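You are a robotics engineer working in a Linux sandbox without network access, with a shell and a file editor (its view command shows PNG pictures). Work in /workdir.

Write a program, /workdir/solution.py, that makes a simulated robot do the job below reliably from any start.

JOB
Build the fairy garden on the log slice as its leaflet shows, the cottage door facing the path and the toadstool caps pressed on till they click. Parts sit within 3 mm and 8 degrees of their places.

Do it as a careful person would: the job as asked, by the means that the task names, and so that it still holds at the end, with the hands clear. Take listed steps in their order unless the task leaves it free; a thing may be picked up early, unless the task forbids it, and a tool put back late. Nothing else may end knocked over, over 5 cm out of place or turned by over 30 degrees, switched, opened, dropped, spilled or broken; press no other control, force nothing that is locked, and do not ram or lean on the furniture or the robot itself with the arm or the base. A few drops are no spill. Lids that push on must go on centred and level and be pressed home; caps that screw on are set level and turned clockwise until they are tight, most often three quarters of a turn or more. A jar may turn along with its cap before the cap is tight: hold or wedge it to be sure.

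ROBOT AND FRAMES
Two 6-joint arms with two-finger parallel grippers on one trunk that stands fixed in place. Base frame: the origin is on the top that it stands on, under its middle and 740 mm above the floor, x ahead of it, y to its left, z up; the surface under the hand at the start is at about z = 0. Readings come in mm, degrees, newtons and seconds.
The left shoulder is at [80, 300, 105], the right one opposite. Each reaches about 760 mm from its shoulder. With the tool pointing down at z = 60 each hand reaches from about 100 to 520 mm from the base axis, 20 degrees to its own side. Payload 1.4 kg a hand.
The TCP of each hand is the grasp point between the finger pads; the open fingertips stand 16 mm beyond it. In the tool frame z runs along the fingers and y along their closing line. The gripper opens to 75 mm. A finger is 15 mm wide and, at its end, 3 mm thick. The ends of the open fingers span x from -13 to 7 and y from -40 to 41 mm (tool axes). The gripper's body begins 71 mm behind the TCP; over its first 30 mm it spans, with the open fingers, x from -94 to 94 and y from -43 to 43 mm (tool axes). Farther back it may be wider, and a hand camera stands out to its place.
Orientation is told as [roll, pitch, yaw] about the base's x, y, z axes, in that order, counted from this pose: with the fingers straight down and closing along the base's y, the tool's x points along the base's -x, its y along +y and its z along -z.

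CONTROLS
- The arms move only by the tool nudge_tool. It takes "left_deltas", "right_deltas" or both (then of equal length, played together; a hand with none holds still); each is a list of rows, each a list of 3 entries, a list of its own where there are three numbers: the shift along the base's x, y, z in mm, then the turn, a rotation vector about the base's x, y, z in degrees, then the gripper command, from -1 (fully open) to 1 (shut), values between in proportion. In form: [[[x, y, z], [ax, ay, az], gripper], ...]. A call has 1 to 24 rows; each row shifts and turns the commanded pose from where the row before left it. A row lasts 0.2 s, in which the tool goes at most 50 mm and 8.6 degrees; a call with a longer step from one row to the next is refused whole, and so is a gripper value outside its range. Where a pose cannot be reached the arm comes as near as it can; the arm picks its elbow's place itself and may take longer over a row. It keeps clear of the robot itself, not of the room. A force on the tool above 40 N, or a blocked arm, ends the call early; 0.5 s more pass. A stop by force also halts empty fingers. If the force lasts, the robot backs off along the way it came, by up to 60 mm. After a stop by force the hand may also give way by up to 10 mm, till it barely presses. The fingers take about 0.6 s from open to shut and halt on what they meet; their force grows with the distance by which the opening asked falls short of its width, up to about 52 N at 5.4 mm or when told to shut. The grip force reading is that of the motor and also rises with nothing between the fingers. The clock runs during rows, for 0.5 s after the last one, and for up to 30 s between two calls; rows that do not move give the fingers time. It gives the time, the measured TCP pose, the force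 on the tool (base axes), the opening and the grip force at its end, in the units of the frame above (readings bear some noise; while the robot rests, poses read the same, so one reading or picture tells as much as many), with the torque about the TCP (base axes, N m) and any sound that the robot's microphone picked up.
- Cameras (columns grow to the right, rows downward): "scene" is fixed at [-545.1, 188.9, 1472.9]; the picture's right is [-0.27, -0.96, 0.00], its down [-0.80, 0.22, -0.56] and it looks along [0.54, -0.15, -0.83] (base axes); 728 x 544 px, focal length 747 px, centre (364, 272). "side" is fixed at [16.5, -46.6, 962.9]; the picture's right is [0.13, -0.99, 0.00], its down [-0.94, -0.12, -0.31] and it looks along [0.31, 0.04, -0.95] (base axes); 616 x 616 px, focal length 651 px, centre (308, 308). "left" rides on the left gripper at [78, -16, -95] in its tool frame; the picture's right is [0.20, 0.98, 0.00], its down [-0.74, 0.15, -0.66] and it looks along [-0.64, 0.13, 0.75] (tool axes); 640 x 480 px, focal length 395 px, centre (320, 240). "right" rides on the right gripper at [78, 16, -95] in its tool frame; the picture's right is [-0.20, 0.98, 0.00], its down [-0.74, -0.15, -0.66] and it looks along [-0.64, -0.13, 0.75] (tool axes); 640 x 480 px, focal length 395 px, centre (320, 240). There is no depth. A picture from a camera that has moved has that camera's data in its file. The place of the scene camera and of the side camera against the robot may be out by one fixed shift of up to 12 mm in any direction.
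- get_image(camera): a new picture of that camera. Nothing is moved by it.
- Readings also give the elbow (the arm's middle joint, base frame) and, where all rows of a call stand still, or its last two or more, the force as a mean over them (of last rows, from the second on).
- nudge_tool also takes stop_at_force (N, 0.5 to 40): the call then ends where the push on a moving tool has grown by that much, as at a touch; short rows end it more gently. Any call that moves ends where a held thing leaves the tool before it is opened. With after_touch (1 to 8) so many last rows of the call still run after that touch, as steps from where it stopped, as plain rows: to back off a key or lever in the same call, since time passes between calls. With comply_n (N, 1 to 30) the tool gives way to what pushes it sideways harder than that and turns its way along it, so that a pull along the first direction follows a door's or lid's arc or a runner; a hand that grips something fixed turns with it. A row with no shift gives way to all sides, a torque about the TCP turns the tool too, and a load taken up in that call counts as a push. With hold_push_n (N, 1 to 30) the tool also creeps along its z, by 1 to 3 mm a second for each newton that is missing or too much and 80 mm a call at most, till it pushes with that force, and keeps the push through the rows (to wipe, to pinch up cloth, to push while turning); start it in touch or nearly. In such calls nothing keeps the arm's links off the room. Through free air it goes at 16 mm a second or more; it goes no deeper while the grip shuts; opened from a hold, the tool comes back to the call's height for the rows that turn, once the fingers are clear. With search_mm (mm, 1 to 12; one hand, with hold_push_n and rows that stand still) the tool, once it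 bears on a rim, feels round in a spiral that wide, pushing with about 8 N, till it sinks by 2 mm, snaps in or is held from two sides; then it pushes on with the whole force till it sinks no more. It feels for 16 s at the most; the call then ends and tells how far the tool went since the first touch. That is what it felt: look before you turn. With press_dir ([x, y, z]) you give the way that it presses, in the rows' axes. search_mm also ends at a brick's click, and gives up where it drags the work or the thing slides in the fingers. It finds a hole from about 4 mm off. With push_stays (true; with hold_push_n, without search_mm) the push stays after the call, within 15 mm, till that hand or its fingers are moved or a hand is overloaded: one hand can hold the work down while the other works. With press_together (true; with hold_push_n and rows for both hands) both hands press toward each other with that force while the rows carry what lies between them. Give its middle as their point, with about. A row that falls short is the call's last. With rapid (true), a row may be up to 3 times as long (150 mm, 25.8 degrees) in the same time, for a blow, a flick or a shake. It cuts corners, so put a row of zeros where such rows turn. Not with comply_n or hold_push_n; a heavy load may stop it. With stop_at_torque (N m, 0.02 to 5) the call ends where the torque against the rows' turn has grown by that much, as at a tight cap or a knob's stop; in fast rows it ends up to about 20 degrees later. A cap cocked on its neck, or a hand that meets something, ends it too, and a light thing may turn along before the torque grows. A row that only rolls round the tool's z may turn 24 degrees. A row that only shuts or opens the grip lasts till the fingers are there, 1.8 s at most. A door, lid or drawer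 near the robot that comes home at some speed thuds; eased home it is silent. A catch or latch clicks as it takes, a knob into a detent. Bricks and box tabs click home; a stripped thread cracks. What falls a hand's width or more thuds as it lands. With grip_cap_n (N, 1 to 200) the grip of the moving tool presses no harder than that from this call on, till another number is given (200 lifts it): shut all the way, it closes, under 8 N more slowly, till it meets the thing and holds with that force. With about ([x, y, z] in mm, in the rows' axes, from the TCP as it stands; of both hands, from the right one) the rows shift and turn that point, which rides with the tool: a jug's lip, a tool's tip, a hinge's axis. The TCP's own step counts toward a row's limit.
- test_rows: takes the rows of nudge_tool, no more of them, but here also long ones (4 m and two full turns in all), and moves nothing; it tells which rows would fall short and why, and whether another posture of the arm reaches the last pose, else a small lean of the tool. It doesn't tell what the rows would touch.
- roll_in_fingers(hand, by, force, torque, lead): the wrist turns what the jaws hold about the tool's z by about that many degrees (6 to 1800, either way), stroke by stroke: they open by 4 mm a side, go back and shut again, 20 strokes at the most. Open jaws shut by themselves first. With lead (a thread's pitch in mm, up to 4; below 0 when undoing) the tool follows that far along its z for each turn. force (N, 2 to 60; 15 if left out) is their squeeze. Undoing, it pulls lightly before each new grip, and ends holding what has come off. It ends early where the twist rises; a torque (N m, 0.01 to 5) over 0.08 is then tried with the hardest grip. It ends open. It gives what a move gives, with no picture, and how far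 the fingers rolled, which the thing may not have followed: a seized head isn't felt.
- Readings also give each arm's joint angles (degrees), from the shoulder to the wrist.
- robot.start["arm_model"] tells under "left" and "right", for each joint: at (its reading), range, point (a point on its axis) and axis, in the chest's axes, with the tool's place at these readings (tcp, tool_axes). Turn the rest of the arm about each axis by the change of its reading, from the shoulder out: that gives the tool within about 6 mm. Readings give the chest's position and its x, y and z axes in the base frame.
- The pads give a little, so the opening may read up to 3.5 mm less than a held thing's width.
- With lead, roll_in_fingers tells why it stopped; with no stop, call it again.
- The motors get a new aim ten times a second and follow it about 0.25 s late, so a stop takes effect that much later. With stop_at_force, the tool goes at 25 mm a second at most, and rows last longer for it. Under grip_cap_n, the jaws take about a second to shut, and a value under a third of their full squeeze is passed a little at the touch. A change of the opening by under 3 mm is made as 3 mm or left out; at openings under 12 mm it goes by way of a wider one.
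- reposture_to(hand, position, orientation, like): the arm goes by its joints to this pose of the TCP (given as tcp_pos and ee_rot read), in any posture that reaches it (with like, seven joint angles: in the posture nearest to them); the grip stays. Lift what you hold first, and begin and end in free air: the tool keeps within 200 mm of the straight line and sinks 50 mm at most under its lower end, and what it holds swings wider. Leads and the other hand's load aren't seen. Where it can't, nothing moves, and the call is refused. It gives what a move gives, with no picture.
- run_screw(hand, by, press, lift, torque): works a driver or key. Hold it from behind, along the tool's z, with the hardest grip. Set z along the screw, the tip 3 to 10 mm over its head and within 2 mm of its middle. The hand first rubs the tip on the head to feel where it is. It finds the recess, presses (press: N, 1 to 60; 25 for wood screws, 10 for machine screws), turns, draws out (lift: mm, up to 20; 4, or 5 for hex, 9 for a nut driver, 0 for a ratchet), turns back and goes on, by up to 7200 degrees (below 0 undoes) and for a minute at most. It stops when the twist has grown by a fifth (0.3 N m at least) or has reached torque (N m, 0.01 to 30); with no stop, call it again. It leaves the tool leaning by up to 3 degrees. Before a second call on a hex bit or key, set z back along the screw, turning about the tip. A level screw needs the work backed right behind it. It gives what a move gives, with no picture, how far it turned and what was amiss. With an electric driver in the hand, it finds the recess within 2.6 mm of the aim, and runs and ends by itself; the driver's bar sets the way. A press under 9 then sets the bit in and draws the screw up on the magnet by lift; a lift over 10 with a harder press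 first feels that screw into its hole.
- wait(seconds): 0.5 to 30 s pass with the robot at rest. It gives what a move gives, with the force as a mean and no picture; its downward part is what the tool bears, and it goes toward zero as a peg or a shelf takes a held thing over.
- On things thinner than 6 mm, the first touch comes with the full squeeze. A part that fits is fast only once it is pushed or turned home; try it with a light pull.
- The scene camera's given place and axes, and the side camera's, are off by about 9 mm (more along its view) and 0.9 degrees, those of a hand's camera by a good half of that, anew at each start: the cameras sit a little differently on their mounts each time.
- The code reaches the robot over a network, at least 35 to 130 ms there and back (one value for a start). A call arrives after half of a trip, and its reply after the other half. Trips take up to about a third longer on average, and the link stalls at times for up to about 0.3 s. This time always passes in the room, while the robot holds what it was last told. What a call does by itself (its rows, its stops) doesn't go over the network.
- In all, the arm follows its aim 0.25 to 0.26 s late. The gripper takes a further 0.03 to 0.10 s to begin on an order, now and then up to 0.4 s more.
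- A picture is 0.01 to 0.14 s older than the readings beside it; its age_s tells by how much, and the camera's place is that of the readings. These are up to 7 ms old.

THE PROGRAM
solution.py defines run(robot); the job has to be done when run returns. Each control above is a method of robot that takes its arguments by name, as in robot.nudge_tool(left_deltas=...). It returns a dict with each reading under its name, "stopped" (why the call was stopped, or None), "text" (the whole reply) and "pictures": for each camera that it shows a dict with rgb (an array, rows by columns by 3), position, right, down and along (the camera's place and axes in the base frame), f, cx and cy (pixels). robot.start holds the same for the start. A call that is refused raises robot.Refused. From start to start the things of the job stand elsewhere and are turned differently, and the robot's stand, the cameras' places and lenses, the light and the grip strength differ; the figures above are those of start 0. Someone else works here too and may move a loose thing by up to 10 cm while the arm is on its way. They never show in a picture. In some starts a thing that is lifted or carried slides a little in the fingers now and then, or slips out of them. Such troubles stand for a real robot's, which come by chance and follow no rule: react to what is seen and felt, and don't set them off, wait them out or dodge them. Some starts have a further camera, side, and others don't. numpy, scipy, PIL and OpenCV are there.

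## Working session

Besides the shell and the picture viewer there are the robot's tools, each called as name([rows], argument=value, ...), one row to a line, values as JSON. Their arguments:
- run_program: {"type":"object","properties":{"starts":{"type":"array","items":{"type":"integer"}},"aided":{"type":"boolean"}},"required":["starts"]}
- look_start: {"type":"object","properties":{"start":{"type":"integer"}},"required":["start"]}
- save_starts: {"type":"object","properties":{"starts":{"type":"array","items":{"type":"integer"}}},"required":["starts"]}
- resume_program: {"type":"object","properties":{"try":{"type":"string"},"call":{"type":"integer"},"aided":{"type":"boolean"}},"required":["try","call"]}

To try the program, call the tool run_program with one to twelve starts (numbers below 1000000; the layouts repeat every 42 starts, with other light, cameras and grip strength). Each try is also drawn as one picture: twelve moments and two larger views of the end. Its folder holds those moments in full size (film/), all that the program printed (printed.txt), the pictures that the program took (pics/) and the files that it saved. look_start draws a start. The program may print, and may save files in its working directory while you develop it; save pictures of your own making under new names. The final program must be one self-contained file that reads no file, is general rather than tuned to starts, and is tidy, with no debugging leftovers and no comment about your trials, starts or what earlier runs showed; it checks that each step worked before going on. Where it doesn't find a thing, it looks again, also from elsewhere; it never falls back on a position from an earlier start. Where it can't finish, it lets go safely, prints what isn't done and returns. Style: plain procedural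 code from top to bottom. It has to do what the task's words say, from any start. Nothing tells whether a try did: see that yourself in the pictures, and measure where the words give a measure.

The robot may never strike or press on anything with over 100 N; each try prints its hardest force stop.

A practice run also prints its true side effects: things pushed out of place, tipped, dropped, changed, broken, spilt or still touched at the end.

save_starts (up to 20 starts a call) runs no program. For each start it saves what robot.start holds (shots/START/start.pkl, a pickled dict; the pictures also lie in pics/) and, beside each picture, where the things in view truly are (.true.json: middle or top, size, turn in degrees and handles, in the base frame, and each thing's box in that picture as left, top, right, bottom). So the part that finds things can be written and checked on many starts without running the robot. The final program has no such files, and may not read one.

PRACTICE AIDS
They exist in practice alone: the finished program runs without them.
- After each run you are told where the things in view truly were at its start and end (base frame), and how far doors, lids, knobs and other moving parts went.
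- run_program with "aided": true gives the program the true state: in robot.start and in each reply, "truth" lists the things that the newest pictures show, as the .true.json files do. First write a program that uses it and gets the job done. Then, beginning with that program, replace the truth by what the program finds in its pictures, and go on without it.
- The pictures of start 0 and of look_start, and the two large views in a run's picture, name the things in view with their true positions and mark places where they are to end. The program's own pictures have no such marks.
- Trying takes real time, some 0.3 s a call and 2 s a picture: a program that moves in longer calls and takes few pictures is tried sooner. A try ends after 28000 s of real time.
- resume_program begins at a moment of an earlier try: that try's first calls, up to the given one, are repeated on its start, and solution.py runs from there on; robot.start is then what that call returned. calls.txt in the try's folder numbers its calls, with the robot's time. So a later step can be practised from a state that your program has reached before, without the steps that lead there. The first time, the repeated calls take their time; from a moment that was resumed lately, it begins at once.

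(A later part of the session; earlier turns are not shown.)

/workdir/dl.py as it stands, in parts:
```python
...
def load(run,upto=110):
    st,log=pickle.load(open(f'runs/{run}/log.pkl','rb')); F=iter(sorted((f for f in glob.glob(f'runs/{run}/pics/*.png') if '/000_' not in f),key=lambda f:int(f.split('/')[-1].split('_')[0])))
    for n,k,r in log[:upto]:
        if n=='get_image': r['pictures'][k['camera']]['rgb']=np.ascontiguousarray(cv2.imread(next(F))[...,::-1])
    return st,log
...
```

```bash
cd /workdir && cat src/p8.py src/dev.py
```

```text
# ---------------------------------------------------------------- looking round

# Postures, high above everything, from which a hand's camera sees its side of the table.
SURVEY = np.array([(-10, -40, 90, 85, 75, 80), (-45, -35, 90, 85, 90, 90), (-50, -25, 95, 85, 35, 110),
                   (-110, -30, 95, 85, 50, 110), (-60, -40, 95, 85, 80, 105), (20, -35, 85, 85, 85, 95),
                   (30, -40, 90, 85, 100, 110), (45, -35, 90, 85, 75, 95), (60, -35, 95, 85, 65, 105),
                   (85, -40, 90, 85, 90, 95), (-20, -35, 90, 85, 105, -95)])


def raise_arm(job, hand):
    """Takes an arm from its starting place straight up and then to its parking place."""
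    joints = joints_now(job, hand)
    x, y = read_tool(hand, joints)[:2, 3]
    raised = frame(-SIDE[hand] * joints[0] * Z, (x, y, 315)) @ turned(Y, -38) @ DOWN
    glide(job, hand, np.append(solve_joints(hand, raised)[:5], joints[5]))
    glide(job, hand, PARK)


def survey(job, scatter):
    """Takes views of the whole table, from postures that are scattered by so many degrees."""
    views = []
    for hand in HANDS:
        for number, joints in enumerate(SURVEY):
            joints = joints + job["random"].uniform(-scatter, scatter, 6) * (1, 0, 0, 0, 1, 0.5)
            (glide if number else travel)(job, hand, joints)
            views.append(take_view(job, hand))
    return views


def find_the_rest(job):
    """Searches the views for what is lacking, and looks closely where there are signs of it."""
    for kind in COUNTS:
        visited = []
        while True:
            leads = [lead for lead in search(job, kind) if all(length(lead - other) > 40 for other in visited)
                     and min(length(lead - shoulder) for shoulder in SHOULDER.values()) < 800]
            if not leads or len(visited) == 3:
                break
            visited.append(leads[0])
            look_at(job, HANDS, leads[0], 260)


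def find_everything(job, first):
    """Surveys the table and maps all that is on it. The first time, the cameras' mounts are measured too."""
    job["views"] = []
    views = survey(job, 0 if first else 10)
    if first:
        for hand in HANDS:
            find_mount(job, hand)
        adjust(job)
    for view in views:
        hide_robot(job, view)
    for kind in COUNTS:
        search(job, kind)
    if lacking(job, "slice"):
        raise Setback("the log slice wasn't found")
    map_clutter(job)
    find_the_rest(job)
    map_clutter(job)
    say("found", [(t["kind"], middle_of(t).round().tolist()) for t in job["things"]], [k for k in COUNTS if lacking(job, k)])


def is_gone(job, thing):
    """Whether the views show that a thing has left its place. Where they are in doubt, it is looked at closely."""
    for looks in range(3):
        fits = [sight(job, view, thing) for view in best_views(job, thing["kind"], thing["pose"], 4)]
        fits = [fit for fit in fits if fit["share"] > 0.3]
        if fits: say("stock", thing["kind"], mean_quality(fits), [(round(float(f["quality"]), 2), round(float(f["share"]), 2)) for f in fits])
        if not fits or any(map(borne_out, fits)):
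            return False
        if looks == 2 or sum(fit["share"] for fit in fits) > 1.8 and mean_quality(fits) < 0.1:
            return True
        look_at(job, HANDS, middle_of(thing), 240)


def bears_a_part(job, thing):
    offsets = np.array([middle_of(other) - middle_of(thing) for other in job["things"]])
    return thing["kind"] not in TOPS and ((length(offsets[:, :2]) < 5) & (offsets[:, 2] > 15)).any()


def take_stock(job, point):
    """Looks afresh round a point, forgets the things that are no longer there and searches for them nearby."""
    job["views"] = []
    for _ in range(3):
        look_at(job, HANDS, point, 280)
    for thing in sorted(job["things"], key=lambda thing: -middle_of(thing)[2]):
        if not bears_a_part(job, thing) and is_gone(job, thing):
            reach = SHAPES[thing["kind"]]["radius"] if thing["kind"] in TOPS else 1
            job["things"] = [other for other in job["things"] if length(middle_of(other) - middle_of(thing)) > reach]
    find_the_rest(job)


def check_door(job, cottage):
    """Makes sure which wall of the cottage has the door, by looking from further sides till it shows."""
    blue, cream = COLOUR_NAMES.index("blue"), COLOUR_NAMES.index("cream")
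    for looks in range(3):
        poses = cottage["pose"] @ turned(Z, np.arange(0, 360, 90))
        doors, scores = carry(poses, grid((-4, 0, 4), [-23], (16, 22, 28))), np.array([0.2, 0, 0.1, 0])
        for view in best_views(job, "cottage", cottage["pose"], 8):
            facing = (unit(doors[:, 4] - view["camera"][:3, 3]) * poses[:, :3, 1]).sum(1)
            likeness = LIKENESS[bins_of(view, doors)].mean(1)
            scores += np.clip(2 * facing - 0.3, 0, 1) * (likeness[:, blue] - likeness[:, cream])
        best = scores.argmax()
        say("door", scores)
        if scores[best] > 0.8 or scores[(best + 2) % 4] < -1.5 and best % 2 == 0 or looks == 2:
            break
        look_at(job, HANDS, middle_of(cottage), 200, Z - poses[best, :3, 1] * (-1) ** looks)
    if best:
        forget(job, cottage)
        confirm(job, "cottage", poses[best], 5)
    for cottage in things_of(job, "cottage"):
        cottage["door seen"] = True


# ---------------------------------------------------------------- the job

def sits_in(job, thing, seat):
    """Whether a part is in this seat. A cap is only so once it has clicked."""
    if thing["kind"] == "cap" and seat not in job["pressed seats"]:
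        return False
    offsets = twist(inverse(turns_of(thing["kind"], place_on(things_of(job, "slice")[0], *seat))) @ thing["pose"])
    return ((length(offsets[:, :3]) < 10) & (length(offsets[:, 3:]) < 5)).any()


def open_steps(job):
    """The kinds and seats that are still to be done, in the leaflet's order."""
    return [(kind, seat) for kind, seats in SEATS.items() for seat in seats
            if lacking(job, "slice") or not any(sits_in(job, thing, seat) for thing in things_of(job, kind))]


def loose_things(job, kind):
    return [thing for thing in things_of(job, kind) if not any(sits_in(job, thing, seat) for seat in SEATS[kind])]


def put_aside(job):
    """Sets the load down on a free spot of the table, upright if the grasp allows it."""
    load = job["load"]
    kind, pose = load["kind"], tool_now(job, load["hand"]) @ load["pose"]
    spots = free_spots(job, {"kind": kind, "pose": pose}, pose, 5)
    poses = np.concatenate([turns_of(kind, rest) for spot in spots for rest in rest_poses(kind, spot, 30)])
    upright = poses[poses[:, 2, 2] > 0.99]
    put_down(job, upright if handiest(job, upright)[0] < 8 else poses)


def do_step(job, kind, seat):
    """Does the next thing that it takes to get a part of this kind into the seat."""
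    say("======", kind, seat)
    cottages = [cottage for cottage in things_of(job, "cottage") if "door seen" not in cottage]
    if job["load"] and (job["load"]["kind"] != kind or job["load"]["setbacks"] > 2):
        put_aside(job)
    elif lacking(job, "slice") or not (job["load"] or loose_things(job, kind)):
        find_everything(job, not job["landmarks"])
        if lacking(job, "slice") or not (job["load"] or loose_things(job, kind)) and lacking(job, kind):
            raise Setback(f"a {kind} wasn't found")
    elif job["load"]:
        base = things_of(job, ENTRIES[kind][1])[0]
        goal = place_on(things_of(job, "slice")[0], *seat)
        if base["kind"] != "slice":
            goal = shifted((goal - base["pose"])[2, 3] * Z) @ base["pose"]
        pose = insert(job, goal, base)
        job["pressed seats"].add(seat)
        let_go(job, pose)
    elif cottages:
        check_door(job, cottages[0])
    else:
        job["views"], goal, things = [], place_on(things_of(job, "slice")[0], *seat), loose_things(job, kind)
        thing = min(things, key=lambda thing: len(things) > 1 and plan_grasp(job, thing, thing["pose"], goal, {}, 5)["cost"])
        grasp, job["focus"] = plan_move(job, thing, goal), middle_of(thing)
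        if "hand" not in grasp:
            shove(job, thing)
            take_stock(job, job["focus"])
            return
        say("plan", middle_of(thing), grasp["hand"], grasp["cost"], grasp["width"], np.degrees(np.arcsin(-grasp["tool"][2, 0])), twist(grasp["skew"])[:3], grasp["goal"] is goal)
        pick_up(job, thing, grasp)
        if grasp["goal"] is not goal and kind in SOCKETS["fence holder"] and grasp["goal"][2, 2] > 0.99:
            let_go(job, insert(job, grasp["goal"], things_of(job, "fence holder")[0]))
        elif grasp["goal"] is not goal:
            put_down(job, turns_of(kind, grasp["goal"]))


def back_off(job):
    """After a setback: lifts the hand that was at work as far as it goes, and marks its posture as one to avoid."""
    if job["load"]:
        job["load"]["setbacks"] += 1
    for hand in HANDS:
        job["shunned"][hand].append(joints_now(job, hand))
        if tool_now(job, hand)[2, 3] < 170:
            with contextlib.suppress(Setback):
                rise(job, hand)


def run(robot):
    job = {"robot": robot, "reply": robot.start, "random": np.random.default_rng(0), "clicks": 0,
           "errors": {hand: USUAL_ERRORS.copy() for hand in HANDS},
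           "usual errors": {hand: USUAL_ERRORS.copy() for hand in HANDS},
           "asked opening": {hand: 75 for hand in HANDS}, "shunned": {hand: [] for hand in HANDS},
           "views": [], "sightings": [], "landmarks": [], "things": [], "clutter": np.zeros((0, 3)),
           "load": None, "focus": None, "pressed seats": set()}
    JOB[:] = [job]
    for hand in HANDS:
        raise_arm(job, hand)
    setbacks, shaken, checked = collections.Counter(), False, False
    while setbacks[len(job["pressed seats"])] < MOST_SETBACKS and (open_steps(job) or not checked):
        try:
            if shaken:
                shaken = False
                back_off(job)
                if job["focus"] is not None:
                    take_stock(job, job["focus"])
            elif open_steps(job):
                checked = False
                do_step(job, *open_steps(job)[0])
            else:
                take_stock(job, middle_of(things_of(job, "slice")[0]))
                checked = True
        except Setback as setback:
            say("SETBACK", setback)
            print("Setback:", setback)
            setbacks[len(job["pressed seats"])] += 1
            shaken = True
    try:
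        if job["load"]:
            put_aside(job)
        travel(job, "left", PARK)
    except Setback as setback:
        print("Setback:", setback)
    print("Not done: " + ", ".join(kind for kind, _ in open_steps(job)) if open_steps(job) else "The garden is built.")


MOST_SETBACKS = 6


# ---- development wrapper
import pickle, time, traceback
class Logged:
    def __init__(self, robot):
        self.robot, self.log, self.Refused = robot, [], robot.Refused
        self.start = {k: v for k, v in robot.start.items() if k != "truth"}
    def __getattr__(self, name):
        def call(**kw):
            try:
                r = getattr(self.robot, name)(**kw)
            except self.Refused as e:
                self.log.append((name, kw, str(e))); raise
            self.log.append((name, kw, {**r, "pictures": {c: {k: v for k, v in p.items() if k != "rgb"} for c, p in r.get("pictures", {}).items()}}))
            NOW[:] = [r.get("time_s", NOW[0]), len(self.log)]
            return {k: v for k, v in r.items() if k != "truth"}
        return call
NOW = [0, 0]
def say(*a):
    with open("say.txt", "a") as f:
        print("%d %.0fs" % (NOW[1], NOW[0]), *[np.round(x, 2).tolist() if isinstance(x, (np.ndarray, float, np.floating)) else x for x in a], file=f)
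plain_run = run
def run(robot):
    logged = Logged(robot)
    try:
        plain_run(logged)
    except Exception:
        say(traceback.format_exc()); print(traceback.format_exc()[-600:])
    say("cpu", time.process_time())
    pickle.dump(({**robot.start, "pictures": {}}, logged.log), open("log.pkl", "wb"))
JOB = []
import sys, zlib
FITS, plain_measure, plain_take, plain_run2 = [], measure, take_view, run
def take_view(job, hand):
    view = plain_take(job, hand); view["call"] = NOW[1]
    return view
plain_follow = follow_load
def follow_load(view, shape, pose, others, tool):
    kind = next(k for k in SHAPES if SHAPES[k] is shape)
    return record(plain_follow(view, shape, pose, others, tool), view, kind, pose, others, tool, None)
def measure(view, kind, pose, others, pivot, covariance):
    return record(plain_measure(view, kind, pose, others, pivot, covariance), view, kind, pose, others, pivot, covariance)
def record(fit, view, kind, pose, others, pivot, covariance):
    names = [sys._getframe(n).f_code.co_name for n in (2, 3, 4)]
    kinds = [(next((k for k in SHAPES if SHAPES[k] is s), view["opening"]), p) for s, p in others]
    FITS.append(dict(i=NOW[1], call=view["call"], hand=view["hand"], focal=view["focal"], camera=view["camera"], opening=view["opening"], joints=view["joints"],
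                     mask=zlib.compress(np.packbits(view["bins"] == HIDDEN).tobytes(), 1), kind=kind, pose=pose, others=kinds, pivot=pivot, cov=covariance, fit=fit, caller=names))
    return fit
def run(robot):
    plain_run2(robot)
    pickle.dump(FITS, open("fits.pkl", "wb"))
    job = {k: v for k, v in JOB[0].items() if k not in ("robot", "views", "reply")}
    pickle.dump(job, open("job.pkl", "wb"))
```

```bash
cd /workdir && cp -r src src_ctx8 && cat src/p5.py
```

```text
# ---------------------------------------------------------------- views, and what they tell of the arms

GOOD_FIT = 0.25


def joints_now(job, hand):
    turn = Rotation.from_euler("xyz", job["reply"][hand + "_ee_rot"], degrees=True).as_rotvec(degrees=True)
    return solve_joints(hand, frame(turn, job["reply"][hand + "_tcp_pos"]) @ DOWN)


def opening_now(job, hand):
    return job["reply"][hand + "_grip_width"]


def tool_now(job, hand):
    return true_tool(hand, joints_now(job, hand), job["errors"][hand])


def view_of(rgb, focal):
    smooth = cv2.GaussianBlur(rgb, (0, 0), 0.6)
    centre = (np.array(rgb.shape[1::-1]) - 1) / 2
    return {"smooth": smooth, "bins": colour_bins(smooth), "focal": focal, "centre": centre}


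def take_in(job, reply):
    """Keeps the robot's newest reply, counts the clicks that it has heard, and notices if the load is gone."""
    load = job["load"]
    before = tool_now(job, load["hand"])[:3, 3] if load else None
    job["reply"] = reply
    job["clicks"] += "snap" in reply["text"]
    if "heard" in reply["text"]: say("heard", reply["text"].split("heard")[1][:60])
    if load and opening_now(job, load["hand"]) < 1.5:
        here = tool_now(job, load["hand"])[:3, 3]
        job["load"], job["focus"] = None, (here + unit(before - here) * min(length(before - here), 80)) * (1, 1, 0)
        raise Setback(f"the {load['kind']} slipped out of the fingers")


def take_view(job, hand):
    """A new picture from a hand's camera, once the arm has stopped swinging, with the camera's pose."""
    for _ in range(5):
        joints = joints_now(job, hand)
        take_in(job, job["robot"].wait(seconds=0.5))
        if abs(joints_now(job, hand) - joints).max() < 0.2:
            break
    picture = job["robot"].get_image(camera=hand)["pictures"][hand]
    joints = joints_now(job, hand)
    view = {**view_of(picture["rgb"], picture["f"]), "hand": hand, "joints": joints,
            "camera": true_camera(hand, joints, job["errors"][hand]), "opening": opening_now(job, hand),
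            "other joints": joints_now(job, OTHER[hand])}
    job["views"].append(view)
    return view


def hide_robot(job, view):
    """Marks the pixels that show the robot or what it holds, and the picture's border, as hidden."""
    hand, other = view["hand"], OTHER[view["hand"]]
    mask = np.ones(view["bins"].shape, np.uint8)
    mask[3:round(0.85 * len(mask)), 3:-3] = 0
    tool = inverse(true_mount(hand, job["errors"][hand]))
    paint(view, mask, [corners for _, corners in finger_pieces(view["opening"], 62)], tool)
    if job["load"] and job["load"]["hand"] == hand:
        paint(view, mask, SHAPES[job["load"]["kind"]]["pieces"], tool @ job["load"]["pose"])
    for centres, radii in (arm_balls(hand, view["joints"], job["errors"][hand], np.zeros((0, 4))),
                           arm_balls(other, view["other joints"], job["errors"][other], hand_balls(other, 75)),
                           (MAST_BALLS[:, :3], MAST_BALLS[:, 3])):
        for centre, radius in zip(carry(inverse(view["camera"]), centres), radii):
            if centre[2] > 2 * radius:
                pixel = project(view, centre).astype(int).tolist()
                cv2.circle(mask, pixel, int(radius * view["focal"] / centre[2]), 1, -1)
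    view["bins"][mask > 0] = HIDDEN
    return view


def look(job, hand):
    return hide_robot(job, take_view(job, hand))


def find_mount(job, hand):
    """Finds how the camera sits on its hand, from the open fingers in the mean of its pictures."""
    views = [view for view in job["views"] if view["hand"] == hand]
    view = view_of(np.uint8(np.mean([view["smooth"] for view in views], 0)), views[0]["focal"])
    view["bins"][round(0.8 * len(view["bins"])):] = HIDDEN
    pieces = finger_pieces(np.mean([view["opening"] for view in views]), 42)
    shape = solid([placed(piece, inverse(CAMERA_MOUNT[hand])) for piece in pieces])
    starts = [match_colours(view, shape, shifted(depth * Z), [], 20)[2] for depth in range(-15, 16, 5)]
    covariance = np.diag([0.3, 0.3, 0.3, 6, 6, 6]) ** 2
    fits = [fit_edges(view, shape, np.eye(4), [], np.eye(4), covariance, start, 8) for start in starts]
    fit = max(fits, key=lambda fit: fit["edges"])
    say("mount", hand, twist(inverse(fit["pose"])), fit["edges"], fit["count"])
    if fit["edges"] < 0.3:
        raise Setback("the " + hand + " fingers weren't found in their camera's pictures")
    job["errors"][hand][MOUNT] = job["usual errors"][hand][MOUNT] = twist(inverse(fit["pose"]))


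def sighting_slopes(job, view, thing, pivot):
    """How a thing's pose in a view, about the pivot, depends on the arms' errors and the landmarks' places."""
    hand, errors = view["hand"], job["errors"][view["hand"]]
    if "slopes" not in view:
        cameras = np.array([true_camera(hand, view["joints"], errors + change) for change in 0.01 * np.eye(24)])
        view["slopes"] = twist(inverse(true_camera(hand, view["joints"], errors)) @ cameras).T / 0.01
    slopes = np.zeros((6, 48 + 3 * len(job["landmarks"])))
    slopes[:, 24 * HANDS.index(hand):][:, :24] = -adjoint(inverse(pivot)) @ view["slopes"]
    slopes[2:5, 48 + 3 * thing["number"]:][:, :3] = np.eye(3)
    return slopes


def sighting_noise(pivot):
    """What the model of the arm leaves unexplained in a single view, in degrees and mm."""
    return np.repeat([0.2, 0.5 + 0.0015 * length(pivot[:3, 3])], 3)


def add_sighting(job, view, thing, fit):
    noise = sighting_noise(fit["pivot"])
    strengths, ways = np.linalg.eigh(fit["information"] * np.outer(noise, noise))
    strengths = np.maximum(strengths, 1e-6)
    weights = np.sqrt(strengths / (1 + strengths))
    root = weights[:, None] * ways.T / noise
    job["sightings"].append({
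        "hand": view["hand"], "joints": view["joints"], "thing": thing, "root": root,
        "before": inverse(fit["pivot"]), "after": inverse(fit["pose"]) @ fit["pivot"],
        "offset": weights / strengths * (ways.T @ (fit["pull"] * noise)),
        "slopes": root @ sighting_slopes(job, view, thing, fit["pivot"])})
    adjust(job)


def misfits_of(job):
    """How far each sighting is from what the arms' errors and the landmarks' places imply, in units of its noise."""
    misfits = np.zeros((len(job["sightings"]), 6))
    for hand in HANDS:
        rows = [row for row, sighting in enumerate(job["sightings"]) if sighting["hand"] == hand]
        if rows:
            joints, before, after, roots, offsets = (np.array([job["sightings"][row][key] for row in rows])
                                                     for key in ("joints", "before", "after", "root", "offset"))
            poses = np.array([job["sightings"][row]["thing"]["pose"] for row in rows])
            changes = twist(before @ inverse(true_camera(hand, joints, job["errors"][hand])) @ poses @ after)
            misfits[rows] = (roots @ changes[..., None])[..., 0] - offsets
    return misfits


def adjust(job):
    """Brings the arms' errors and the landmarks' places into line with all sightings."""
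    count = len(job["landmarks"])
    stiffness = np.concatenate([ERROR_SPREAD] * 2 + [thing["doubt"] for thing in job["landmarks"]]) ** -2.0
    slopes = np.zeros((6 * len(job["sightings"]), len(stiffness)))
    for row, sighting in enumerate(job["sightings"]):
        slopes[6 * row:6 * row + 6, :sighting["slopes"].shape[1]] = sighting["slopes"]
    for _ in range(4):
        misfits = misfits_of(job)
        weighted = slopes.T * np.repeat(1 / (1 + (misfits ** 2).sum(1) / 12), 6)
        job["covariance"] = np.linalg.inv(weighted @ slopes + np.diag(stiffness))
        strayed = np.append([job["errors"][hand] - job["usual errors"][hand] for hand in HANDS], np.zeros(3 * count))
        step = -job["covariance"] @ (weighted @ misfits.ravel() + stiffness * strayed)
        for hand, change in zip(HANDS, step[:48].reshape(2, -1)):
            job["errors"][hand] += change
        turns, shifts = np.split(step[48:].reshape(-1, 3), [1], 1)
        middles = np.reshape([middle_of(thing) for thing in job["landmarks"]], (-1, 3))
        for thing, move in zip(job["landmarks"], frame(turns * Z, middles + shifts @ [X, Y]) @ shifted(-middles)):
            thing["pose"] = move @ thing["pose"]
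        if abs(slopes @ step).max(initial=0) < 1:
            break
    for hand in HANDS:
        views = [view for view in job["views"] if view["hand"] == hand]
        joints = np.reshape([view["joints"] for view in views], (-1, 6))
        for view, camera in zip(views, true_camera(hand, joints, job["errors"][hand])):
            view["camera"] = camera


# ---------------------------------------------------------------- things

def middle_of(thing):
    return carry(thing["pose"], [SHAPES[thing["kind"]]["middle"]])[0]


def things_of(job, kind):
    return [thing for thing in job["things"] if thing["kind"] == kind]


def place_on(thing, x, y, z, turn):
    return thing["pose"] @ frame(turn * Z, (x, y, z))


def add_thing(job, kind, pose, doubt):
    """Enters a thing at rest, doubt mm from this pose. It remains a landmark also after it has left its place."""
    thing = {"kind": kind, "pose": pose, "number": len(job["landmarks"]), "doubt": (5, doubt, doubt)}
    job["landmarks"].append(thing)
    job["things"].append(thing)
    adjust(job)
    return thing


def forget(job, thing):
    job["things"] = [other for other in job["things"] if other is not thing]


def scene_for(job, view, thing):
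    """The other things that lie near the line of sight to this one, in the camera's frame."""
    shape, back, scene = SHAPES[thing["kind"]], inverse(view["camera"]), []
    way = unit(middle_of(thing) - view["camera"][:3, 3])
    for other in job["things"]:
        aside = length(np.cross(way, middle_of(other) - view["camera"][:3, 3]))
        if other is not thing and aside < shape["radius"] + SHAPES[other["kind"]]["radius"]:
            scene.append((SHAPES[other["kind"]], back @ other["pose"]))
    return scene


def view_worth(view, kind, pose):
    """How well a view would show such a thing: the share of it that is in the picture, and less from afar."""
    points = carry(inverse(view["camera"]) @ pose, SHAPES[kind]["skin"][::10])
    if points[:, 2].min() < 30:
        return 0
    return np.mean(bins_at(view, project(view, points)) != HIDDEN) ** 2 * 300 / points[:, 2].mean()


def best_views(job, kind, pose, count):
    worth = np.array([view_worth(view, kind, pose) for view in job["views"]])
    return [job["views"][index] for index in np.argsort(-worth)[:count] if worth[index] > 0.12]


def measure(view, kind, pose, others, pivot, covariance):
    """Fits a kind's shape near its expected pose. The fit's quality is high where edges and colours both agree."""
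    shape = SHAPES[kind]
    spreads = np.sqrt(np.diag(covariance))
    start = match_colours(view, shape, pose, others, 2 + 3 * spreads[3:].max())[2]
    slack = (1 + np.radians(spreads[:3].max()) * shape["radius"]) * view["focal"] / pivot[2, 3]
    fit = fit_edges(view, shape, pose, others, pivot, covariance, start, np.clip(1.5 * slack, 3, 9))
    score, share, _ = match_colours(view, shape, fit["pose"], others, 0.01)
    return {**fit, "share": share, "quality": fit["edges"] * score / (share + 0.02)}


def sight(job, view, thing):
    """Measures a thing at rest in a view, as far around its expected pose as that is in doubt."""
    back = inverse(view["camera"])
    pivot = back @ shifted(middle_of(thing))
    slopes = sighting_slopes(job, view, thing, pivot)
    covariance = slopes @ job["covariance"] @ slopes.T + np.diag(2 * sighting_noise(pivot)) ** 2
    return measure(view, thing["kind"], back @ thing["pose"], scene_for(job, view, thing), pivot, covariance)


def borne_out(fit):
    """Whether a fit shows a known thing to be there still. In deep shade its edges alone have to do."""
    return fit["count"] >= 10 and (fit["quality"] > GOOD_FIT or fit["edges"] > 0.55 and fit["quality"] > 0.08)


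def mean_quality(fits):
    return sum(fit["quality"] * fit["share"] for fit in fits) / (sum(fit["share"] for fit in fits) + 0.15)


# ---------------------------------------------------------------- finding things

CELL = 5
MAP_X, MAP_Y = np.arange(-250, 900, CELL), np.arange(-850, 851, CELL)
CELLS = grid(MAP_X, MAP_Y, [0])


def bins_of(view, points):
    """The colour bins that a view has for points in the base frame."""
    return bins_at(view, project(view, carry(inverse(view["camera"]), points)))


def covered_by(view, things):
    mask = np.zeros(view["bins"].shape, np.uint8)
    for thing in things:
        paint(view, mask, SHAPES[thing["kind"]]["pieces"], inverse(view["camera"]) @ thing["pose"])
    return mask


def ground_levels(job):
    """For each cell of the map, the height that a loose thing would rest on."""
    levels = np.zeros(len(CELLS))
    for thing in job["things"]:
        if thing["kind"] in TOPS:
            outline = SHAPES[thing["kind"]]["faces"][0]
            local = carry(inverse(thing["pose"]), CELLS + Z)
            levels[(local @ outline[:, :3].T + outline[:, 3] < 0).all(1)] = TOPS[thing["kind"]]
    return levels


def likely_spots(job, kind, count):
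    """The places where the kind's colour stands out most in a patch of its size, apart from known things."""
    shape, colour = SHAPES[kind], COLOUR_NAMES.index(KINDS[kind][0])
    ground = CELLS + np.outer(ground_levels(job), Z)
    known = [thing for thing in job["things"] if kind in TOPS or thing["kind"] not in TOPS]
    bins = np.array([bins_of({**view, "bins": np.where(covered_by(view, known), HIDDEN, view["bins"])},
                             ground + min(shape["middle"][2] + 5, 36) * Z) for view in job["views"]])
    seen = bins != HIDDEN
    share = np.float32((LIKENESS[bins, colour] + seen).sum(0) / (2 * seen.sum(0) + 1)).reshape(len(MAP_X), -1)
    size = np.sqrt(np.ptp(shape["corners"][:, :2], axis=0).prod()) / 3 / CELL
    blobs = cv2.GaussianBlur(share, (0, 0), size) - cv2.GaussianBlur(share, (0, 0), 2.5 * size)
    peaks = np.flatnonzero((blobs >= cv2.dilate(blobs, np.ones((2 * int(size) + 5,) * 2))) & (blobs > 0.04))
    return ground[peaks[np.argsort(-blobs.ravel()[peaks])][:count]]


def rest_poses(kind, spot, step):
    """The ways in which such a thing may rest with its middle over a spot on a level surface."""
    shape, (_, period, rests) = SHAPES[kind], KINDS[kind]
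    poses = []
    for rest in rests:
        turns = np.arange(0, period if rest in (UPRIGHT, UPSIDE_DOWN) else 360, step)
        foot = (*carry(frame(rest), [shape["middle"]])[0, :2], carry(frame(rest), shape["corners"])[:, 2].min())
        poses.extend(shifted(spot) @ turned(Z, turns) @ frame(rest, np.negative(foot)))
    return poses


def level_to(view, matched, pose):
    """The pose moved level so that the camera sees it where it was matched."""
    eye, target = view["camera"][:3, 3], (view["camera"] @ matched)[:3, 3]
    return shifted(eye + (target - eye) * (pose[2, 3] - eye[2]) / (target[2] - eye[2]) - pose[:3, 3]) @ pose


def upright_bonus(pose):
    return 0.06 * (pose[2, 2] > 0.99)


def rank_poses(job, kind, poses, reach):
    """The best score and the poses that the colours bear out best: all are tried in one view, a few in others too."""
    totals, shares = np.zeros(len(poses)), np.full(len(poses), 0.1)
    chosen, poses = range(len(poses)), list(poses)
    for number, view in enumerate(best_views(job, kind, poses[0], 4)):
        others = scene_for(job, view, {"kind": kind, "pose": poses[0]})
        for index in chosen:
            pose = inverse(view["camera"]) @ poses[index]
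            score, share, matched = match_colours(view, SHAPES[kind], pose, others, reach)
            totals[index] += score
            shares[index] += share
            if number == 0:
                poses[index] = level_to(view, matched, poses[index])
        chosen = sorted(chosen, key=lambda index: -totals[index] / shares[index] - upright_bonus(poses[index]))[:12]
    return totals[chosen[0]] / shares[chosen[0]], [poses[index] for index in chosen]


def choose_pose(job, kind, poses):
    """Lets the edges decide between the first few poses that differ clearly.

    A holder is also tried all along its length, since what stands in it can look like its end."""
    if kind in TOPS:
        poses = rank_poses(job, kind, poses[0] @ shifted(np.outer(range(-48, 49, 8), X)), 8)[1][:1] + poses
    distinct = []
    for pose in poses:
        if all(length(twist(inverse(other) @ pose)[:3]) > 40 for other in distinct):
            distinct.append(pose)
    if len(distinct) == 1 or kind == "slice":
        return distinct[0]
    views, marks = best_views(job, kind, poses[0], 3), []
    for pose in distinct[:5]:
        thing, covariance = {"kind": kind, "pose": pose}, np.diag([0.3, 0.3, 6, 3, 3, 0.7]) ** 2
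        marks.append(upright_bonus(pose) + mean_quality([
            measure(view, kind, inverse(view["camera"]) @ pose, scene_for(job, view, thing),
                    inverse(view["camera"]) @ shifted(middle_of(thing)), covariance) for view in views]))
    say("choose", np.array(marks), [twist(p)[:3].round().tolist() for p in distinct[:5]])
    return distinct[np.argmax(marks)]


def confirm(job, kind, pose, doubt):
    """Enters a thing about doubt mm from this pose if its shape fits in the views that show it, two at the least.

    Gives how well it fits."""
    known = {key: list(job[key]) for key in ("landmarks", "things", "sightings")}
    thing, fits = add_thing(job, kind, pose, doubt), []
    for view in best_views(job, kind, pose, 8):
        fits.append(sight(job, view, thing))
        if fits[-1]["quality"] > GOOD_FIT and fits[-1]["share"] > 0.35:
            add_sighting(job, view, thing, fits[-1])
    say("confirm", kind, middle_of(thing), mean_quality(fits), np.array([f["quality"] for f in fits]))
    if mean_quality(fits) < GOOD_FIT - 0.02 or len(job["sightings"]) < len(known["sightings"]) + 2:
        job.update(known)
        adjust(job)
    return mean_quality(fits)


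def vacant(job, kind, pose):
    """Whether such a thing could be here without running into the mast or a known thing."""
    middle = middle_of({"kind": kind, "pose": pose})
    inner = (middle + carry(pose, SHAPES[kind]["skin"][::10])) / 2
    for thing in job["things"]:
        faces = SHAPES[thing["kind"]]["faces"]
        heights = faces[..., :3] @ carry(inverse(thing["pose"]), inner).T + faces[..., 3:]
        if (heights < 0).all(1).any(0).mean() > 0.3 or length(middle - middle_of(thing)) < 10:
            return False
    return length(middle[:2]) > 60


def lacking(job, kind):
    return COUNTS[kind] - len(things_of(job, kind)) - bool(job["load"] and job["load"]["kind"] == kind)


def identify(job, kind, groups, reach):
    """Tries groups of poses, one group to a place, and enters the things of the kind that turn out to be there.

    Gives the promise and the pose of each place that is worth a closer look."""
    ranked = sorted((rank_poses(job, kind, poses, reach) for poses in groups), key=lambda pair: -pair[0])
    say(kind, [(round(float(s), 2), *p[0][:2, 3].round().tolist()) for s, p in ranked])
    leads = []
    for score, poses in ranked:
        if score > 0.2 and lacking(job, kind) and vacant(job, kind, poses[0]):
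            quality = confirm(job, kind, choose_pose(job, kind, poses), min(reach, 15)) if score > 0.35 else 0.1
            leads.append((score + 2 * quality, poses[0]))
    return leads


def search(job, kind):
    """Looks in the present views for the things of a kind that are lacking, first in the holes that take them.

    Gives the points where there are signs of one still, the most promising first."""
    leads = []
    if lacking(job, kind):
        sockets = [[place_on(thing, *socket)] for thing in job["things"]
                   for socket in SOCKETS.get(thing["kind"], {}).get(kind, [])]
        leads += identify(job, kind, sockets, 5)
    if lacking(job, kind):
        spots = likely_spots(job, kind, lacking(job, kind) + 5)
        groups = [rest_poses(kind, spot, 6 if kind in TOPS else 15) for spot in spots]
        leads += identify(job, kind, groups, max(18, 0.42 * SHAPES[kind]["radius"]))
    return [middle_of({"kind": kind, "pose": pose}) for _, pose in sorted(leads, key=lambda lead: -lead[0])
            if lacking(job, kind) and vacant(job, kind, pose)]


def leaflet_heights(job, cells, standing):
    """How high the cells can be taken where the leaflet, the nearest broad thing, leans away from the slice."""
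    _, labels, sizes, _ = cv2.connectedComponentsWithStats(np.uint8(standing))
    offsets = (cells - middle_of(things_of(job, "slice")[0]))[..., :2]
    broad = offsets[standing & (sizes[labels, cv2.CC_STAT_AREA] > 300)]
    nearest = length(broad).min(initial=1e3)
    depths = offsets @ unit(broad[length(broad) < nearest + 15].sum(0)) - nearest
    return np.where((length(offsets) < nearest + 150) & (depths > -10), 50 + depths / 0.3, np.inf)


def map_clutter(job):
    """Points on all else that stands about: columns as high as they hide the bare table from every view."""
    cells = CELLS.reshape(len(MAP_X), -1, 3)[::2, ::2]
    views = []
    for view in job["views"]:
        bare = np.uint8(cv2.blur(LIKENESS[view["bins"], COLOUR_NAMES.index("table")], (5, 5)) > 0.3)
        bare |= cv2.dilate(covered_by(view, job["things"]), np.ones((9, 9))) & (view["bins"] != HIDDEN)
        bare = cv2.morphologyEx(bare, cv2.MORPH_OPEN, np.ones((7, 7)))
        views.append({**view, "bins": np.where(view["bins"] == HIDDEN, HIDDEN, bare)})
    bins = np.array([bins_of(view, cells) for view in views])
    job["bare cells"] = cells[cv2.erode(np.uint8((bins == 1).any(0)), np.ones((9, 9))) > 0]
    from_feet = np.min([length(cells - SHOULDER[hand] * (1, 1, 0)) for hand in HANDS], 0)
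    standing, layers = (bins == 0).any(0) & (from_feet > 130) & (length(cells) > 80), []
    limits = np.minimum(270 + np.maximum(from_feet - 330, 0), leaflet_heights(job, cells, standing))
    for height in range(5, 500, 10):
        standing &= height < limits
        standing[standing] = np.all([bins_of(view, cells[standing] + height * Z) != 1 for view in views], 0)
        layers.append(standing.copy())
    layers = np.array(layers)
    level, row, column = np.nonzero(layers & ~binary_erosion(layers, border_value=1))
    job["clutter"] = cells[row, column] + np.outer(5 + 10 * level, Z)
```

```bash
cd /workdir && cat lag.py ed.py st.py && python lag.py 019_start26 left 0 60 | head -70; head -c 2500 runs/019_start26/say.txt
```

```text
from off2 import *
def meas(r,h):
    turn = Rotation.from_euler("xyz", r[h + "_ee_rot"], degrees=True).as_rotvec(degrees=True)
    return frame(turn, r[h + "_tcp_pos"]) @ DOWN
def lags(run,h):
    st,log=pickle.load(open(f'runs/{run}/log.pkl','rb')); C=meas(st,h); out=[]
    for i,(n,k,r) in enumerate(log):
        if n=='nudge_tool' and h+'_deltas' in k and not isinstance(r,str):
            c0=solve_joints(h,C)
            for s,t,g in k[h+'_deltas']:
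                P=C[:3,3]+s; C=frame(t)@C; C[:3,3]=P
            if r['stopped']: C=meas(r,h)
            c=solve_joints(h,C); m=solve_joints(h,meas(r,h))
            out.append((i+1,c,m,c-c0,any('reach' in a for a in r),r['stopped']))
    return out
if __name__=='__main__':
    for i,c,m,d,o,s in lags(sys.argv[1],sys.argv[2])[int(sys.argv[3]):int(sys.argv[4])]: print(i,c.round(0),'lag',(c-m).round(1),'move',d.round(0),'OUT'*o,s or '')
def sub(f,a,b,n=1):
    s=open('src/'+f+'.py').read(); assert s.count(a)==n,(f,s.count(a),a[:60]); open('src/'+f+'.py','w').write(s.replace(a,b))
def func(f,name,new):
    import re
    s=open('src/'+f+'.py').read(); m=re.search(r'^def '+name+r'\(.*?\n(?=\n\n\S|\Z)',s,re.S|re.M); assert m,name
    open('src/'+f+'.py','w').write(s[:m.start()]+new.lstrip('\n')+s[m.end():])
"""Summary of the tries of a run: st.py 015"""
import sys,glob,re
for d in sorted(glob.glob(f'runs/{sys.argv[1]}_start*'),key=lambda d:int(d.split('start')[1])):
    L=open(d+'/say.txt').read().split('\n'); n=lambda w:sum(w in l for l in L)
    print(d[5:],L[-2],'| lowered',n(' lowered'),'seated',n(' seated'),'lineups',n('line up'),'relays',sum(' plan ' in l and l.endswith('False') for l in L),'veto',n(' veto'),'heard',[l.split(' ',2)[0]+l.split(':')[1] for l in L if ' heard' in l and 'snap' not in l])
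    for l in L:
        if 'SETBACK' in l or 'Error' in l: print('     ',l[:170])
1 [ 1.  3. 61. 78. 90.  0.] lag [-0.2 -0.7  0.5 -0.6 -0.3 -0.2] move [  0. -23. -17.   1.   1.   0.]  
2 [-21. -35.  95.  80.  89.  -1.] lag [-0.6  0.2 -0.1 -0.5 -0.1  0.2] move [-21. -38.  34.   1.  -1.  -1.]  
6 [-11. -39.  89.  85.  75.  80.] lag [ 0.  -0.2  0.1  0.1 -0.2 -0.1] move [ 10.  -4.  -6.   6. -15.  81.]  
9 [-46. -35.  90.  85.  90.  90.] lag [ 0.3 -0.   0.1 -0.   0.3  0.3] move [-35.   4.   1.  -0.  15.  10.]  
12 [-50. -25.  95.  85.  35. 110.] lag [-0.2  0.   0.  -0.5 -0.7  3.6] move [ -4.  10.   5.   0. -55.  20.]  
15 [-109.  -31.   95.   84.   50.  115.] lag [-0.5 -0.2  0.3  0.2 -0.1 12.8] move [-59.  -6.   0.  -2.  15.   5.]  
18 [-65. -41.  96.  86.  77. 115.] lag [ 0.1 -0.2  0.   0.2 -0.  12.9] move [ 44. -10.   0.   2.  27.  -1.]  
22 [ 15. -36.  85.  87.  82. 105.] lag [-1.2 -0.3  0.3  0.1 -1.3 -1.7] move [ 80.   5. -11.   1.   5. -10.]  
27 [ 30. -40.  90.  85.  99. 109.] lag [-1.   0.1  0.2 -0.7 -1.5 -1.5] move [14. -4.  5. -2. 17.  4.]  
31 [ 44. -35.  90.  85.  74.  94.] lag [-0.4 -0.1  0.2  1.4 -0.2 -0.4] move [ 15.   6.  -0.  -0. -25. -15.]  
34 [ 60. -35.  95.  86.  65. 105.] lag [-0.6  0.   0.2  6.3 -0.4 -0.7] move [16. -0.  5.  2. -9. 10.]  
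37 [ 96. -40.  90.  91.  98. 106.] lag [12.  -0.8 -2.9  8.7 10.4  0.7] move [36. -5. -6.  5. 33.  2.] OUT 
100 [-21. -44.  94.  74.  78.  49.] lag [ -8.6  -0.7  -0.1  -1.8  -3.9 -11.7] move [-117.   -5.    5.  -17.  -20.  -58.]  
101 [-18. -39.  87.  86.  73.  68.] lag [ -9.6   0.8  -2.6   1.3  -4.4 -14.4] move [ 4.  5. -7. 12. -4. 19.]  
104 [-48. -33.  88.  83.  91.  80.] lag [ -3.2   2.   -2.   -1.5   1.  -10.5] move [-30.   6.   0.  -3.  17.  12.]  
107 [-54. -20.  88.  91.  37.  96.] lag [-3.9  4.7 -6.4  5.   1.7 -9.7] move [ -6.  13.   0.   8. -54.  17.]  
110 [-106.  -26.   91.   82.   55.  110.] lag [ 2.7  4.2 -4.6 -1.7  5.1  7.7] move [-52.  -6.   3.  -9.  19.  14.]  
113 [-67. -37.  92.  85.  79. 104.] lag [-1.8  4.  -3.5 -0.1  2.4  2.8] move [ 39. -11.   1.   3.  24.  -6.]  
116 [  8. -35.  82.  89.  80.  91.] lag [ -8.4   0.5  -3.3   2.5  -3.4 -15.1] move [ 76.   1. -10.   4.   1. -13.]  
120 [ 24. -40.  87.  86.  98.  97.] lag [ -5.1  -0.1  -2.4   1.2  -0.9 -12.4] move [15. -5.  6. -3. 18.  6.]  
124 [ 45. -36.  87.  87.  78.  87.] lag [-1.2 -0.9 -2.7  3.9  2.3 -8.9] move [ 22.   4.  -0.   1. -20. -10.]  
127 [ 61. -36.  92.  89.  69.  98.] lag [ 1.3 -1.2 -2.9  9.4  3.7 -6.9] move [ 16.  -0.   5.   2. -10.  11.]  
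130 [120. -38.  85. 100. 115. 119.] lag [39.1 -0.2 -7.3 17.8 31.  12.5] move [59. -2. -7. 11. 47. 21.] OUT 
2093 [-52. -38.  88.  88.  57.  33.] lag [-20.9   2.   -3.9   1.9  -9.9 -32.4] move [-173.   -0.    3.  -12.  -59.  -85.]  
2094 [-36. -39.  85.  89.  62.  44.] lag [-26.4   1.6  -5.2   4.7 -15.3 -38. ] move [17. -1. -3.  1.  6. 11.]  
2098 [-54. -32.  87.  81.  89.  63.] lag [ -7.    3.6  -3.   -5.    1.8 -24.3] move [-18.   7.   2.  -8.  26.  19.]  
2101 [-58. -15.  80.  96.  40.  81.] lag [ -8.    9.5 -13.7   9.3   4.3 -25.2] move [ -4.  17.  -6.  15. -49.  17.]  
2104 [-104.  -21.   85.   81.   61.  100.] lag [  5.2   9.  -10.2  -3.   10.7  -1.8] move [-46.  -6.   4. -15.  21.  20.]  
2107 [-68. -33.  89.  84.  83.  91.] lag [ -5.1   7.6  -6.9  -1.3   4.8 -10.6] move [ 36. -12.   4.   3.  22.  -9.]  
2110 [ -1. -36.  79.  91.  78.  74.] lag [-18.    0.7  -6.8   4.9  -5.7 -32.7] move [ 67.  -2. -10.   7.  -5. -18.]  
2115 [ 17. -41.  85.  87.  98.  81.] lag [-13.8  -1.3  -4.2   0.8  -3.3 -30.4] move [18. -5.  6. -4. 20.  7.]  
2119 [ 45. -38.  85.  89.  81.  76.] lag [  0.3  -3.2  -5.3   5.6   6.9 -18.5] move [ 28.   3.  -0.   2. -17.  -5.]  
2122 [ 68. -38.  89.  91.  77.  93.] lag [  8.1  -3.4  -5.7  10.8  12.3 -11.8] move [23. -0.  4.  2. -4. 17.]  
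2126 [160. -30.  79. 128. 133. 155.] lag [ 77.3   8.4 -13.6  45.3  47.5  48.9] move [ 92.   9. -11.  37.  56.  62.] OUT 
2158 [-76. -38.  84.  95.  35.   6.] lag [-49.7   6.1  -7.5  14.1 -33.  -63.2] move [-236.   -8.    5.  -32.  -98. -148.]  
2159 [-50. -38.  84.  91.  53.  25.] lag [-40.8   2.   -6.    6.4 -24.4 -56.7] move [26. -0.  0. -4. 18. 18.]  
2162 [-56. -32.  88.  76.  90.  53.] lag [ -9.1   4.2  -2.6  -9.    2.6 -35.3] move [ -6.   6.   4. -15.  37.  28.]  
2165 [-61. -11.  75.  97.  42.  70.] lag [-10.9  12.9 -19.2  10.7   6.4 -36. ] move [ -5.  20. -13.  21. -48.  17.]  
2168 [-102.  -17.   81.   79.   66.   94.] lag [  7.1  12.9 -14.6  -4.7  16.1  -8.6] move [-41.  -6.   6. -18.  24.  24.]  
2171 [-69. -31.  87.  81.  86.  81.] lag [ -5.5  10.   -8.5  -4.2   8.  -20.1] move [ 33. -14.   7.   2.  20. -12.]  
2174 [-16. -36.  77.  93.  69.  55.] lag [-33.6   0.5  -8.4   6.5 -14.8 -52.6] move [ 53.  -5. -10.  12. -16. -27.]  
2179 [ -1. -43.  85.  85.  86.  60.] lag [-30.8  -2.8  -4.3  -0.9 -13.6 -50.8] move [15. -7.  8. -7. 17.  5.]  
2183 [ 44. -41.  84.  89.  84.  66.] lag [  0.4  -5.9  -6.5   6.3  10.  -27.5] move [45.  2. -1.  4. -3.  7.]  
2186 [ 81. -40.  87.  92.  90.  94.] lag [ 20.9  -5.5  -7.8  12.4  24.  -11.4] move [37.  0.  3.  3.  6. 28.]  
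2189 [-173.  -23.   79.  150.  131. -176.] lag [-257.7   16.3  -13.6   67.1   42.7 -281.5] move [-254.   17.   -8.   57.   41. -270.] OUT 
2224 [-80. -35.  80.  97.  31. -19.] lag [-63.3   5.   -5.5  13.8 -47.5 -79.2] move [  92.  -12.    1.  -53. -100.  157.]  
2225 [-61. -36.  81.  95.  45.   8.] lag [-53.7   3.4  -7.4   9.6 -32.8 -74. ] move [19. -1.  2. -2. 15. 28.]  
2228 [-58. -31.  88.  72.  91.  44.] lag [-11.5   4.3  -1.9 -13.2   1.6 -45. ] move [  4.   5.   7. -23.  45.  36.]  
2232 [-63.  -9.  71.  97.  43.  63.] lag [-12.9  15.8 -24.   11.2   7.7 -43.4] move [ -5.  22. -18.  26. -47.  19.]  
2235 [-99. -14.  76.  78.  70.  89.] lag [  9.1  16.9 -19.4  -5.4  20.1 -13.5] move [-36.  -5.   5. -19.  27.  26.]  
2238 [-70. -28.  85.  79.  88.  74.] lag [ -5.3  12.9 -11.1  -6.1  10.5 -27.1] move [ 30. -15.   9.   1.  18. -15.]  
2241 [-34. -34.  73.  98.  58.  34.] lag [-49.6   2.1 -11.2  11.4 -24.6 -71.6] move [ 36.  -6. -12.  19. -30. -40.]  
2246 [-26. -43.  84.  88.  68.  36.] lag [-57.8  -2.7  -5.9   1.4 -33.5 -75.7] move [  8.  -9.  11. -10.  10.   3.]  
2250 [ 40. -42.  82.  91.  82.  56.] lag [ -3.4  -7.6  -8.    7.7   8.9 -37.8] move [67.  1. -2.  3. 15. 20.]  
2253 [106. -40.  84.  98. 108. 105.] lag [ 45.3  -5.1 -11.5  17.9  43.   -0.7] move [66.  2.  1.  7. 26. 49.]  
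2256 [-161.  -19.   79.  158.  125. -168.] lag [-245.8   19.7  -13.3   75.2   36.6 -274.6] move [-267.   21.   -5.   60.   17. -273.] OUT 
2258 [-76. -32. 100.  83.  43. -93.] lag [-54.3   5.5  -0.7   7.3 -51.6 -90.6] move [ 85. -13.  21. -75. -82.  76.]  
4 10s ====== cottage (0, 52, 28, 0)
5 10s travel left [[-10.0, -40.0, 90.0, 85.0, 75.0, 80.0]]
37 53s SETBACK a move of the left hand ended early: out of reach
37 53s ====== cottage (0, 52, 28, 0)
38 53s veto left [[84.09, -38.93, 92.62, 82.6, 87.38, 105.5], [-10.0, -40.0, 90.0, 85.0, 75.0, 80.0]] left hand would fall short: row 7, 11, 14, 16, 18, 20, 22, 23 (row 7: joint 4 at its end (1 is at the shoulder); short by 11.0 mm and 3.0 degrees; no clear posture reaches the last pose from here; it does with the tool turned by [-2.0, -15.0, 1.0] degrees about the base axes)
40 53s veto left [[84.09, -38.93, 92.62, 82.6, 87.38, 105.5], [21.36, -35.54, 91.68, 81.0, 80.31, 98.44], [-10.0, -40.0, 90.0, 85.0, 75.0, 80.0]] left hand would fall short: row 19, 23 (row 19: joint 4 at its end (1 is at the shoulder); short by 8.0 mm and 1.0 degrees; no clear posture reaches the last pose from here; it does with the tool turned by [-2.0, -15.0, 1.0] degrees about the base axes)
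42 53s veto left [[84.09, -38.93, 92.62, 82.6, 87.38, 105.5], [30.85, -40.96, 87.1, 83.11, 91.86, 84.92], [-10.0, -40.0, 90.0, 85.0, 75.0, 80.0]] left hand would fall short: row 16, 23 (row 16: joint 4 at its end (1 is at the shoulder); short by 6.0 mm and 2.0 degrees; no clear posture reaches the last pose from here; it does with the tool turned by [-2.0, -15.0, 1.0] degrees about the base axes)
44 53s veto left [[84.09, -38.93, 92.62, 82.6, 87.38, 105.5], [41.14, -34.35, 96.4, 84.04, 87.33, 96.4], [-10.0, -40.0, 90.0, 85.0, 75.0, 80.0]] left hand would fall short: row 15, 21 (row 15: joint 4 at its end (1 is at the shoulder); short by 13.0 mm and 3.0 degrees; no clear posture reaches the last pose from here; it does with the tool turned by [-2.0, -15.0, 1.0] degrees about the base axes)
45 53s veto left [[84.09, -38.93, 92.62, 82.6, 87.38, 105.5], [61.41, -36.92, 95.74, 84.3, 91.43, 88.04]] left hand would fall short: row 17 (row 17: joint 4 at its end (1 is at the shoulder); short by 4.0 mm and 1.0 degrees; no clear posture reaches the last pose from here; it does with the tool turned by [-13.0, -7.0, -1.0] degrees about the base axes)
47 53s veto left [[84.09, -38.93, 92.62, 82.6, 87.38, 105.5], [84.09, -37.94, 93.21, 81.95, 88.04, 105.5], [-10.0, -40.0, 90.0, 85.0, 75.0, 80.0]] left hand would fall short: row 16, 18, 19, 20, 21, 22, 23, 24 (row 16: joint 4 at its end (1 is at the shoulder); short by 22.0 mm and 6.0 degrees; no clear posture reaches the last pose from here; it does with the tool
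```

```bash
cd /workdir && python -c "
import pickle
st,log=pickle.load(open('runs/019_start26/log.pkl','rb'))
for i in (11,12,13,14,15,16,17,18,21,22,31,32,33,34,35,36):
    n,k,r=log[i]
    print(i+1,n,len(k.get('left_deltas',[])),r.get('time_s'),r.get('left_joint angles'),r.get('left_contact_force'),r.get('left_torque'),[a for a in r if not a.startswith(('left','right','chest'))and a not in('text','pictures','time_s','stopped')])
print(log[14][2]['text'])
print(st['arm_model']['left'])
"
```

```text
12 nudge_tool 14 22.5 [-49.9, -24.8, 0.0, 95.1, 85.7, 35.6, 106.0] [-1.8, -0.4, -0.7] [0.12, -0.05, -0.06] ['truth']
13 wait 0 23.6 [-49.9, -24.8, 0.0, 95.1, 85.7, 35.6, 106.0] [-0.4, 0.4, -0.3] [0.12, -0.04, -0.09] ['truth']
14 get_image 0 None None None None ['taken', 'truth']
15 nudge_tool 15 27.2 [-108.3, -30.3, 0.0, 95.3, 83.3, 50.2, 102.3] [-3.2, -1.1, -0.7] [0.27, 0.29, -0.34] ['truth']
16 wait 0 28.3 [-108.3, -30.3, 0.0, 95.3, 83.3, 50.2, 102.3] [-3.2, -1.2, -0.7] [0.27, 0.28, -0.34] ['truth']
17 get_image 0 None None None None ['taken', 'truth']
18 nudge_tool 9 30.9 [-64.9, -40.7, 0.0, 95.9, 85.6, 77.0, 101.6] [-3.4, 1.7, 1.9] [0.21, 0.21, -0.42] ['truth']
19 wait 0 32.0 [-64.5, -40.8, 0.0, 95.9, 85.6, 77.2, 101.6] [-4.2, 1.3, -0.1] [0.26, 0.23, -0.38] ['truth']
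22 nudge_tool 18 37.3 [16.4, -36.1, 0.0, 85.0, 86.4, 83.0, 106.4] [-0.9, -0.7, -0.1] [-0.02, 0.03, 0.05] ['truth']
23 wait 0 38.4 [16.4, -36.1, 0.0, 85.0, 86.5, 82.8, 105.7] [0.1, -1.1, 0.3] [-0.02, 0.01, -0.01] ['truth']
32 wait 0 47.8 [44.6, -34.7, 0.0, 90.0, 83.0, 74.1, 94.6] [-0.2, -0.9, -0.6] [-0.09, -0.07, 0.01] ['truth']
33 get_image 0 None None None None ['taken', 'truth']
34 nudge_tool 6 49.7 [60.5, -35.0, 0.0, 95.3, 79.8, 65.1, 105.2] [0.8, -0.1, 0.5] [-0.19, -0.1, -0.02] ['truth']
35 wait 0 50.8 [60.5, -35.0, 0.0, 95.3, 79.9, 65.1, 105.2] [-0.3, -0.7, -0.2] [-0.24, -0.08, -0.02] ['truth']
36 get_image 0 None None None None ['taken', 'truth']
37 nudge_tool 8 52.6 [83.9, -38.9, 0.0, 92.6, 82.6, 87.2, 105.4] [-1.6, 0.0, 0.9] [-0.2, 0.01, 0.03] ['truth']
time_s: 27.2
left_tcp_pos: [135.0, 517.3, 347.8]
left_ee_rot: [-31.3, 40.1, -172.8]
left_contact_force: [-3.2, -1.1, -0.7]
left_torque: [0.27, 0.29, -0.34]
left_grip_width: 75.0
left_gripper_force: 0.2
left_joint angles: [-108.3, -30.3, 0.0, 95.3, 83.3, 50.2, 102.3]
left_elbow: [95.8, 191.9, 333.0]
right_tcp_pos: [222.7, -359.0, 285.5]
right_ee_rot: [0.0, -40.5, -20.1]
right_contact_force: [1.1, 0.5, 0.1]
right_torque: [0.01, -0.01, -0.02]
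right_grip_width: 75.0
right_gripper_force: 0.0
right_joint angles: [-19.7, -34.9, 0.0, 94.7, 79.7, 90.3, 0.3]
right_elbow: [-62.8, -256.1, 320.9]
left joints allow a turn about the tool's z of: [260.0, 0.0]
chest position: [0.1, 0.1, 105.2]
chest axes: [[1.0, 0.0, 0.0], [0.0, 1.0, 0.0], [0.0, 0.0, 1.0]]
{'at': [0.24, 25.58, 0.0, 78.28, 77.19, 89.41, 0.15], 'range': [[-148.0, 173.0], [-88.0, 118.0], [0.0, 0.0], [2.0, 175.0], [-88.0, 88.0], [2.0, 178.0], [-118.0, 118.0]], 'point': [[60.0, 300.0, -40.9], [80.0, 299.9, 0.0], [80.0, 299.9, 0.0], [194.0, 299.4, 238.2], [446.2, 298.3, 237.7], [484.4, 298.2, 163.0], [444.2, 298.0, 128.4]], 'axis': [[0.0, 0.0, -1.0], [0.0043, 1.0, 0.0], [0.0, 0.0, 0.0], [0.0043, 1.0, 0.0], [0.0043, 1.0, 0.0], [0.9998, -0.0043, -0.0185], [0.0186, 0.0102, 0.9998]], 'slides': [False, False, False, False, False, False, False], 'tcp': [397.8, 296.7, -1.8], 'tool_axes': [[-0.9998, 0.0017, 0.0186], [0.0015, 0.9999, -0.0103], [-0.0186, -0.0102, -0.9998]]}
```

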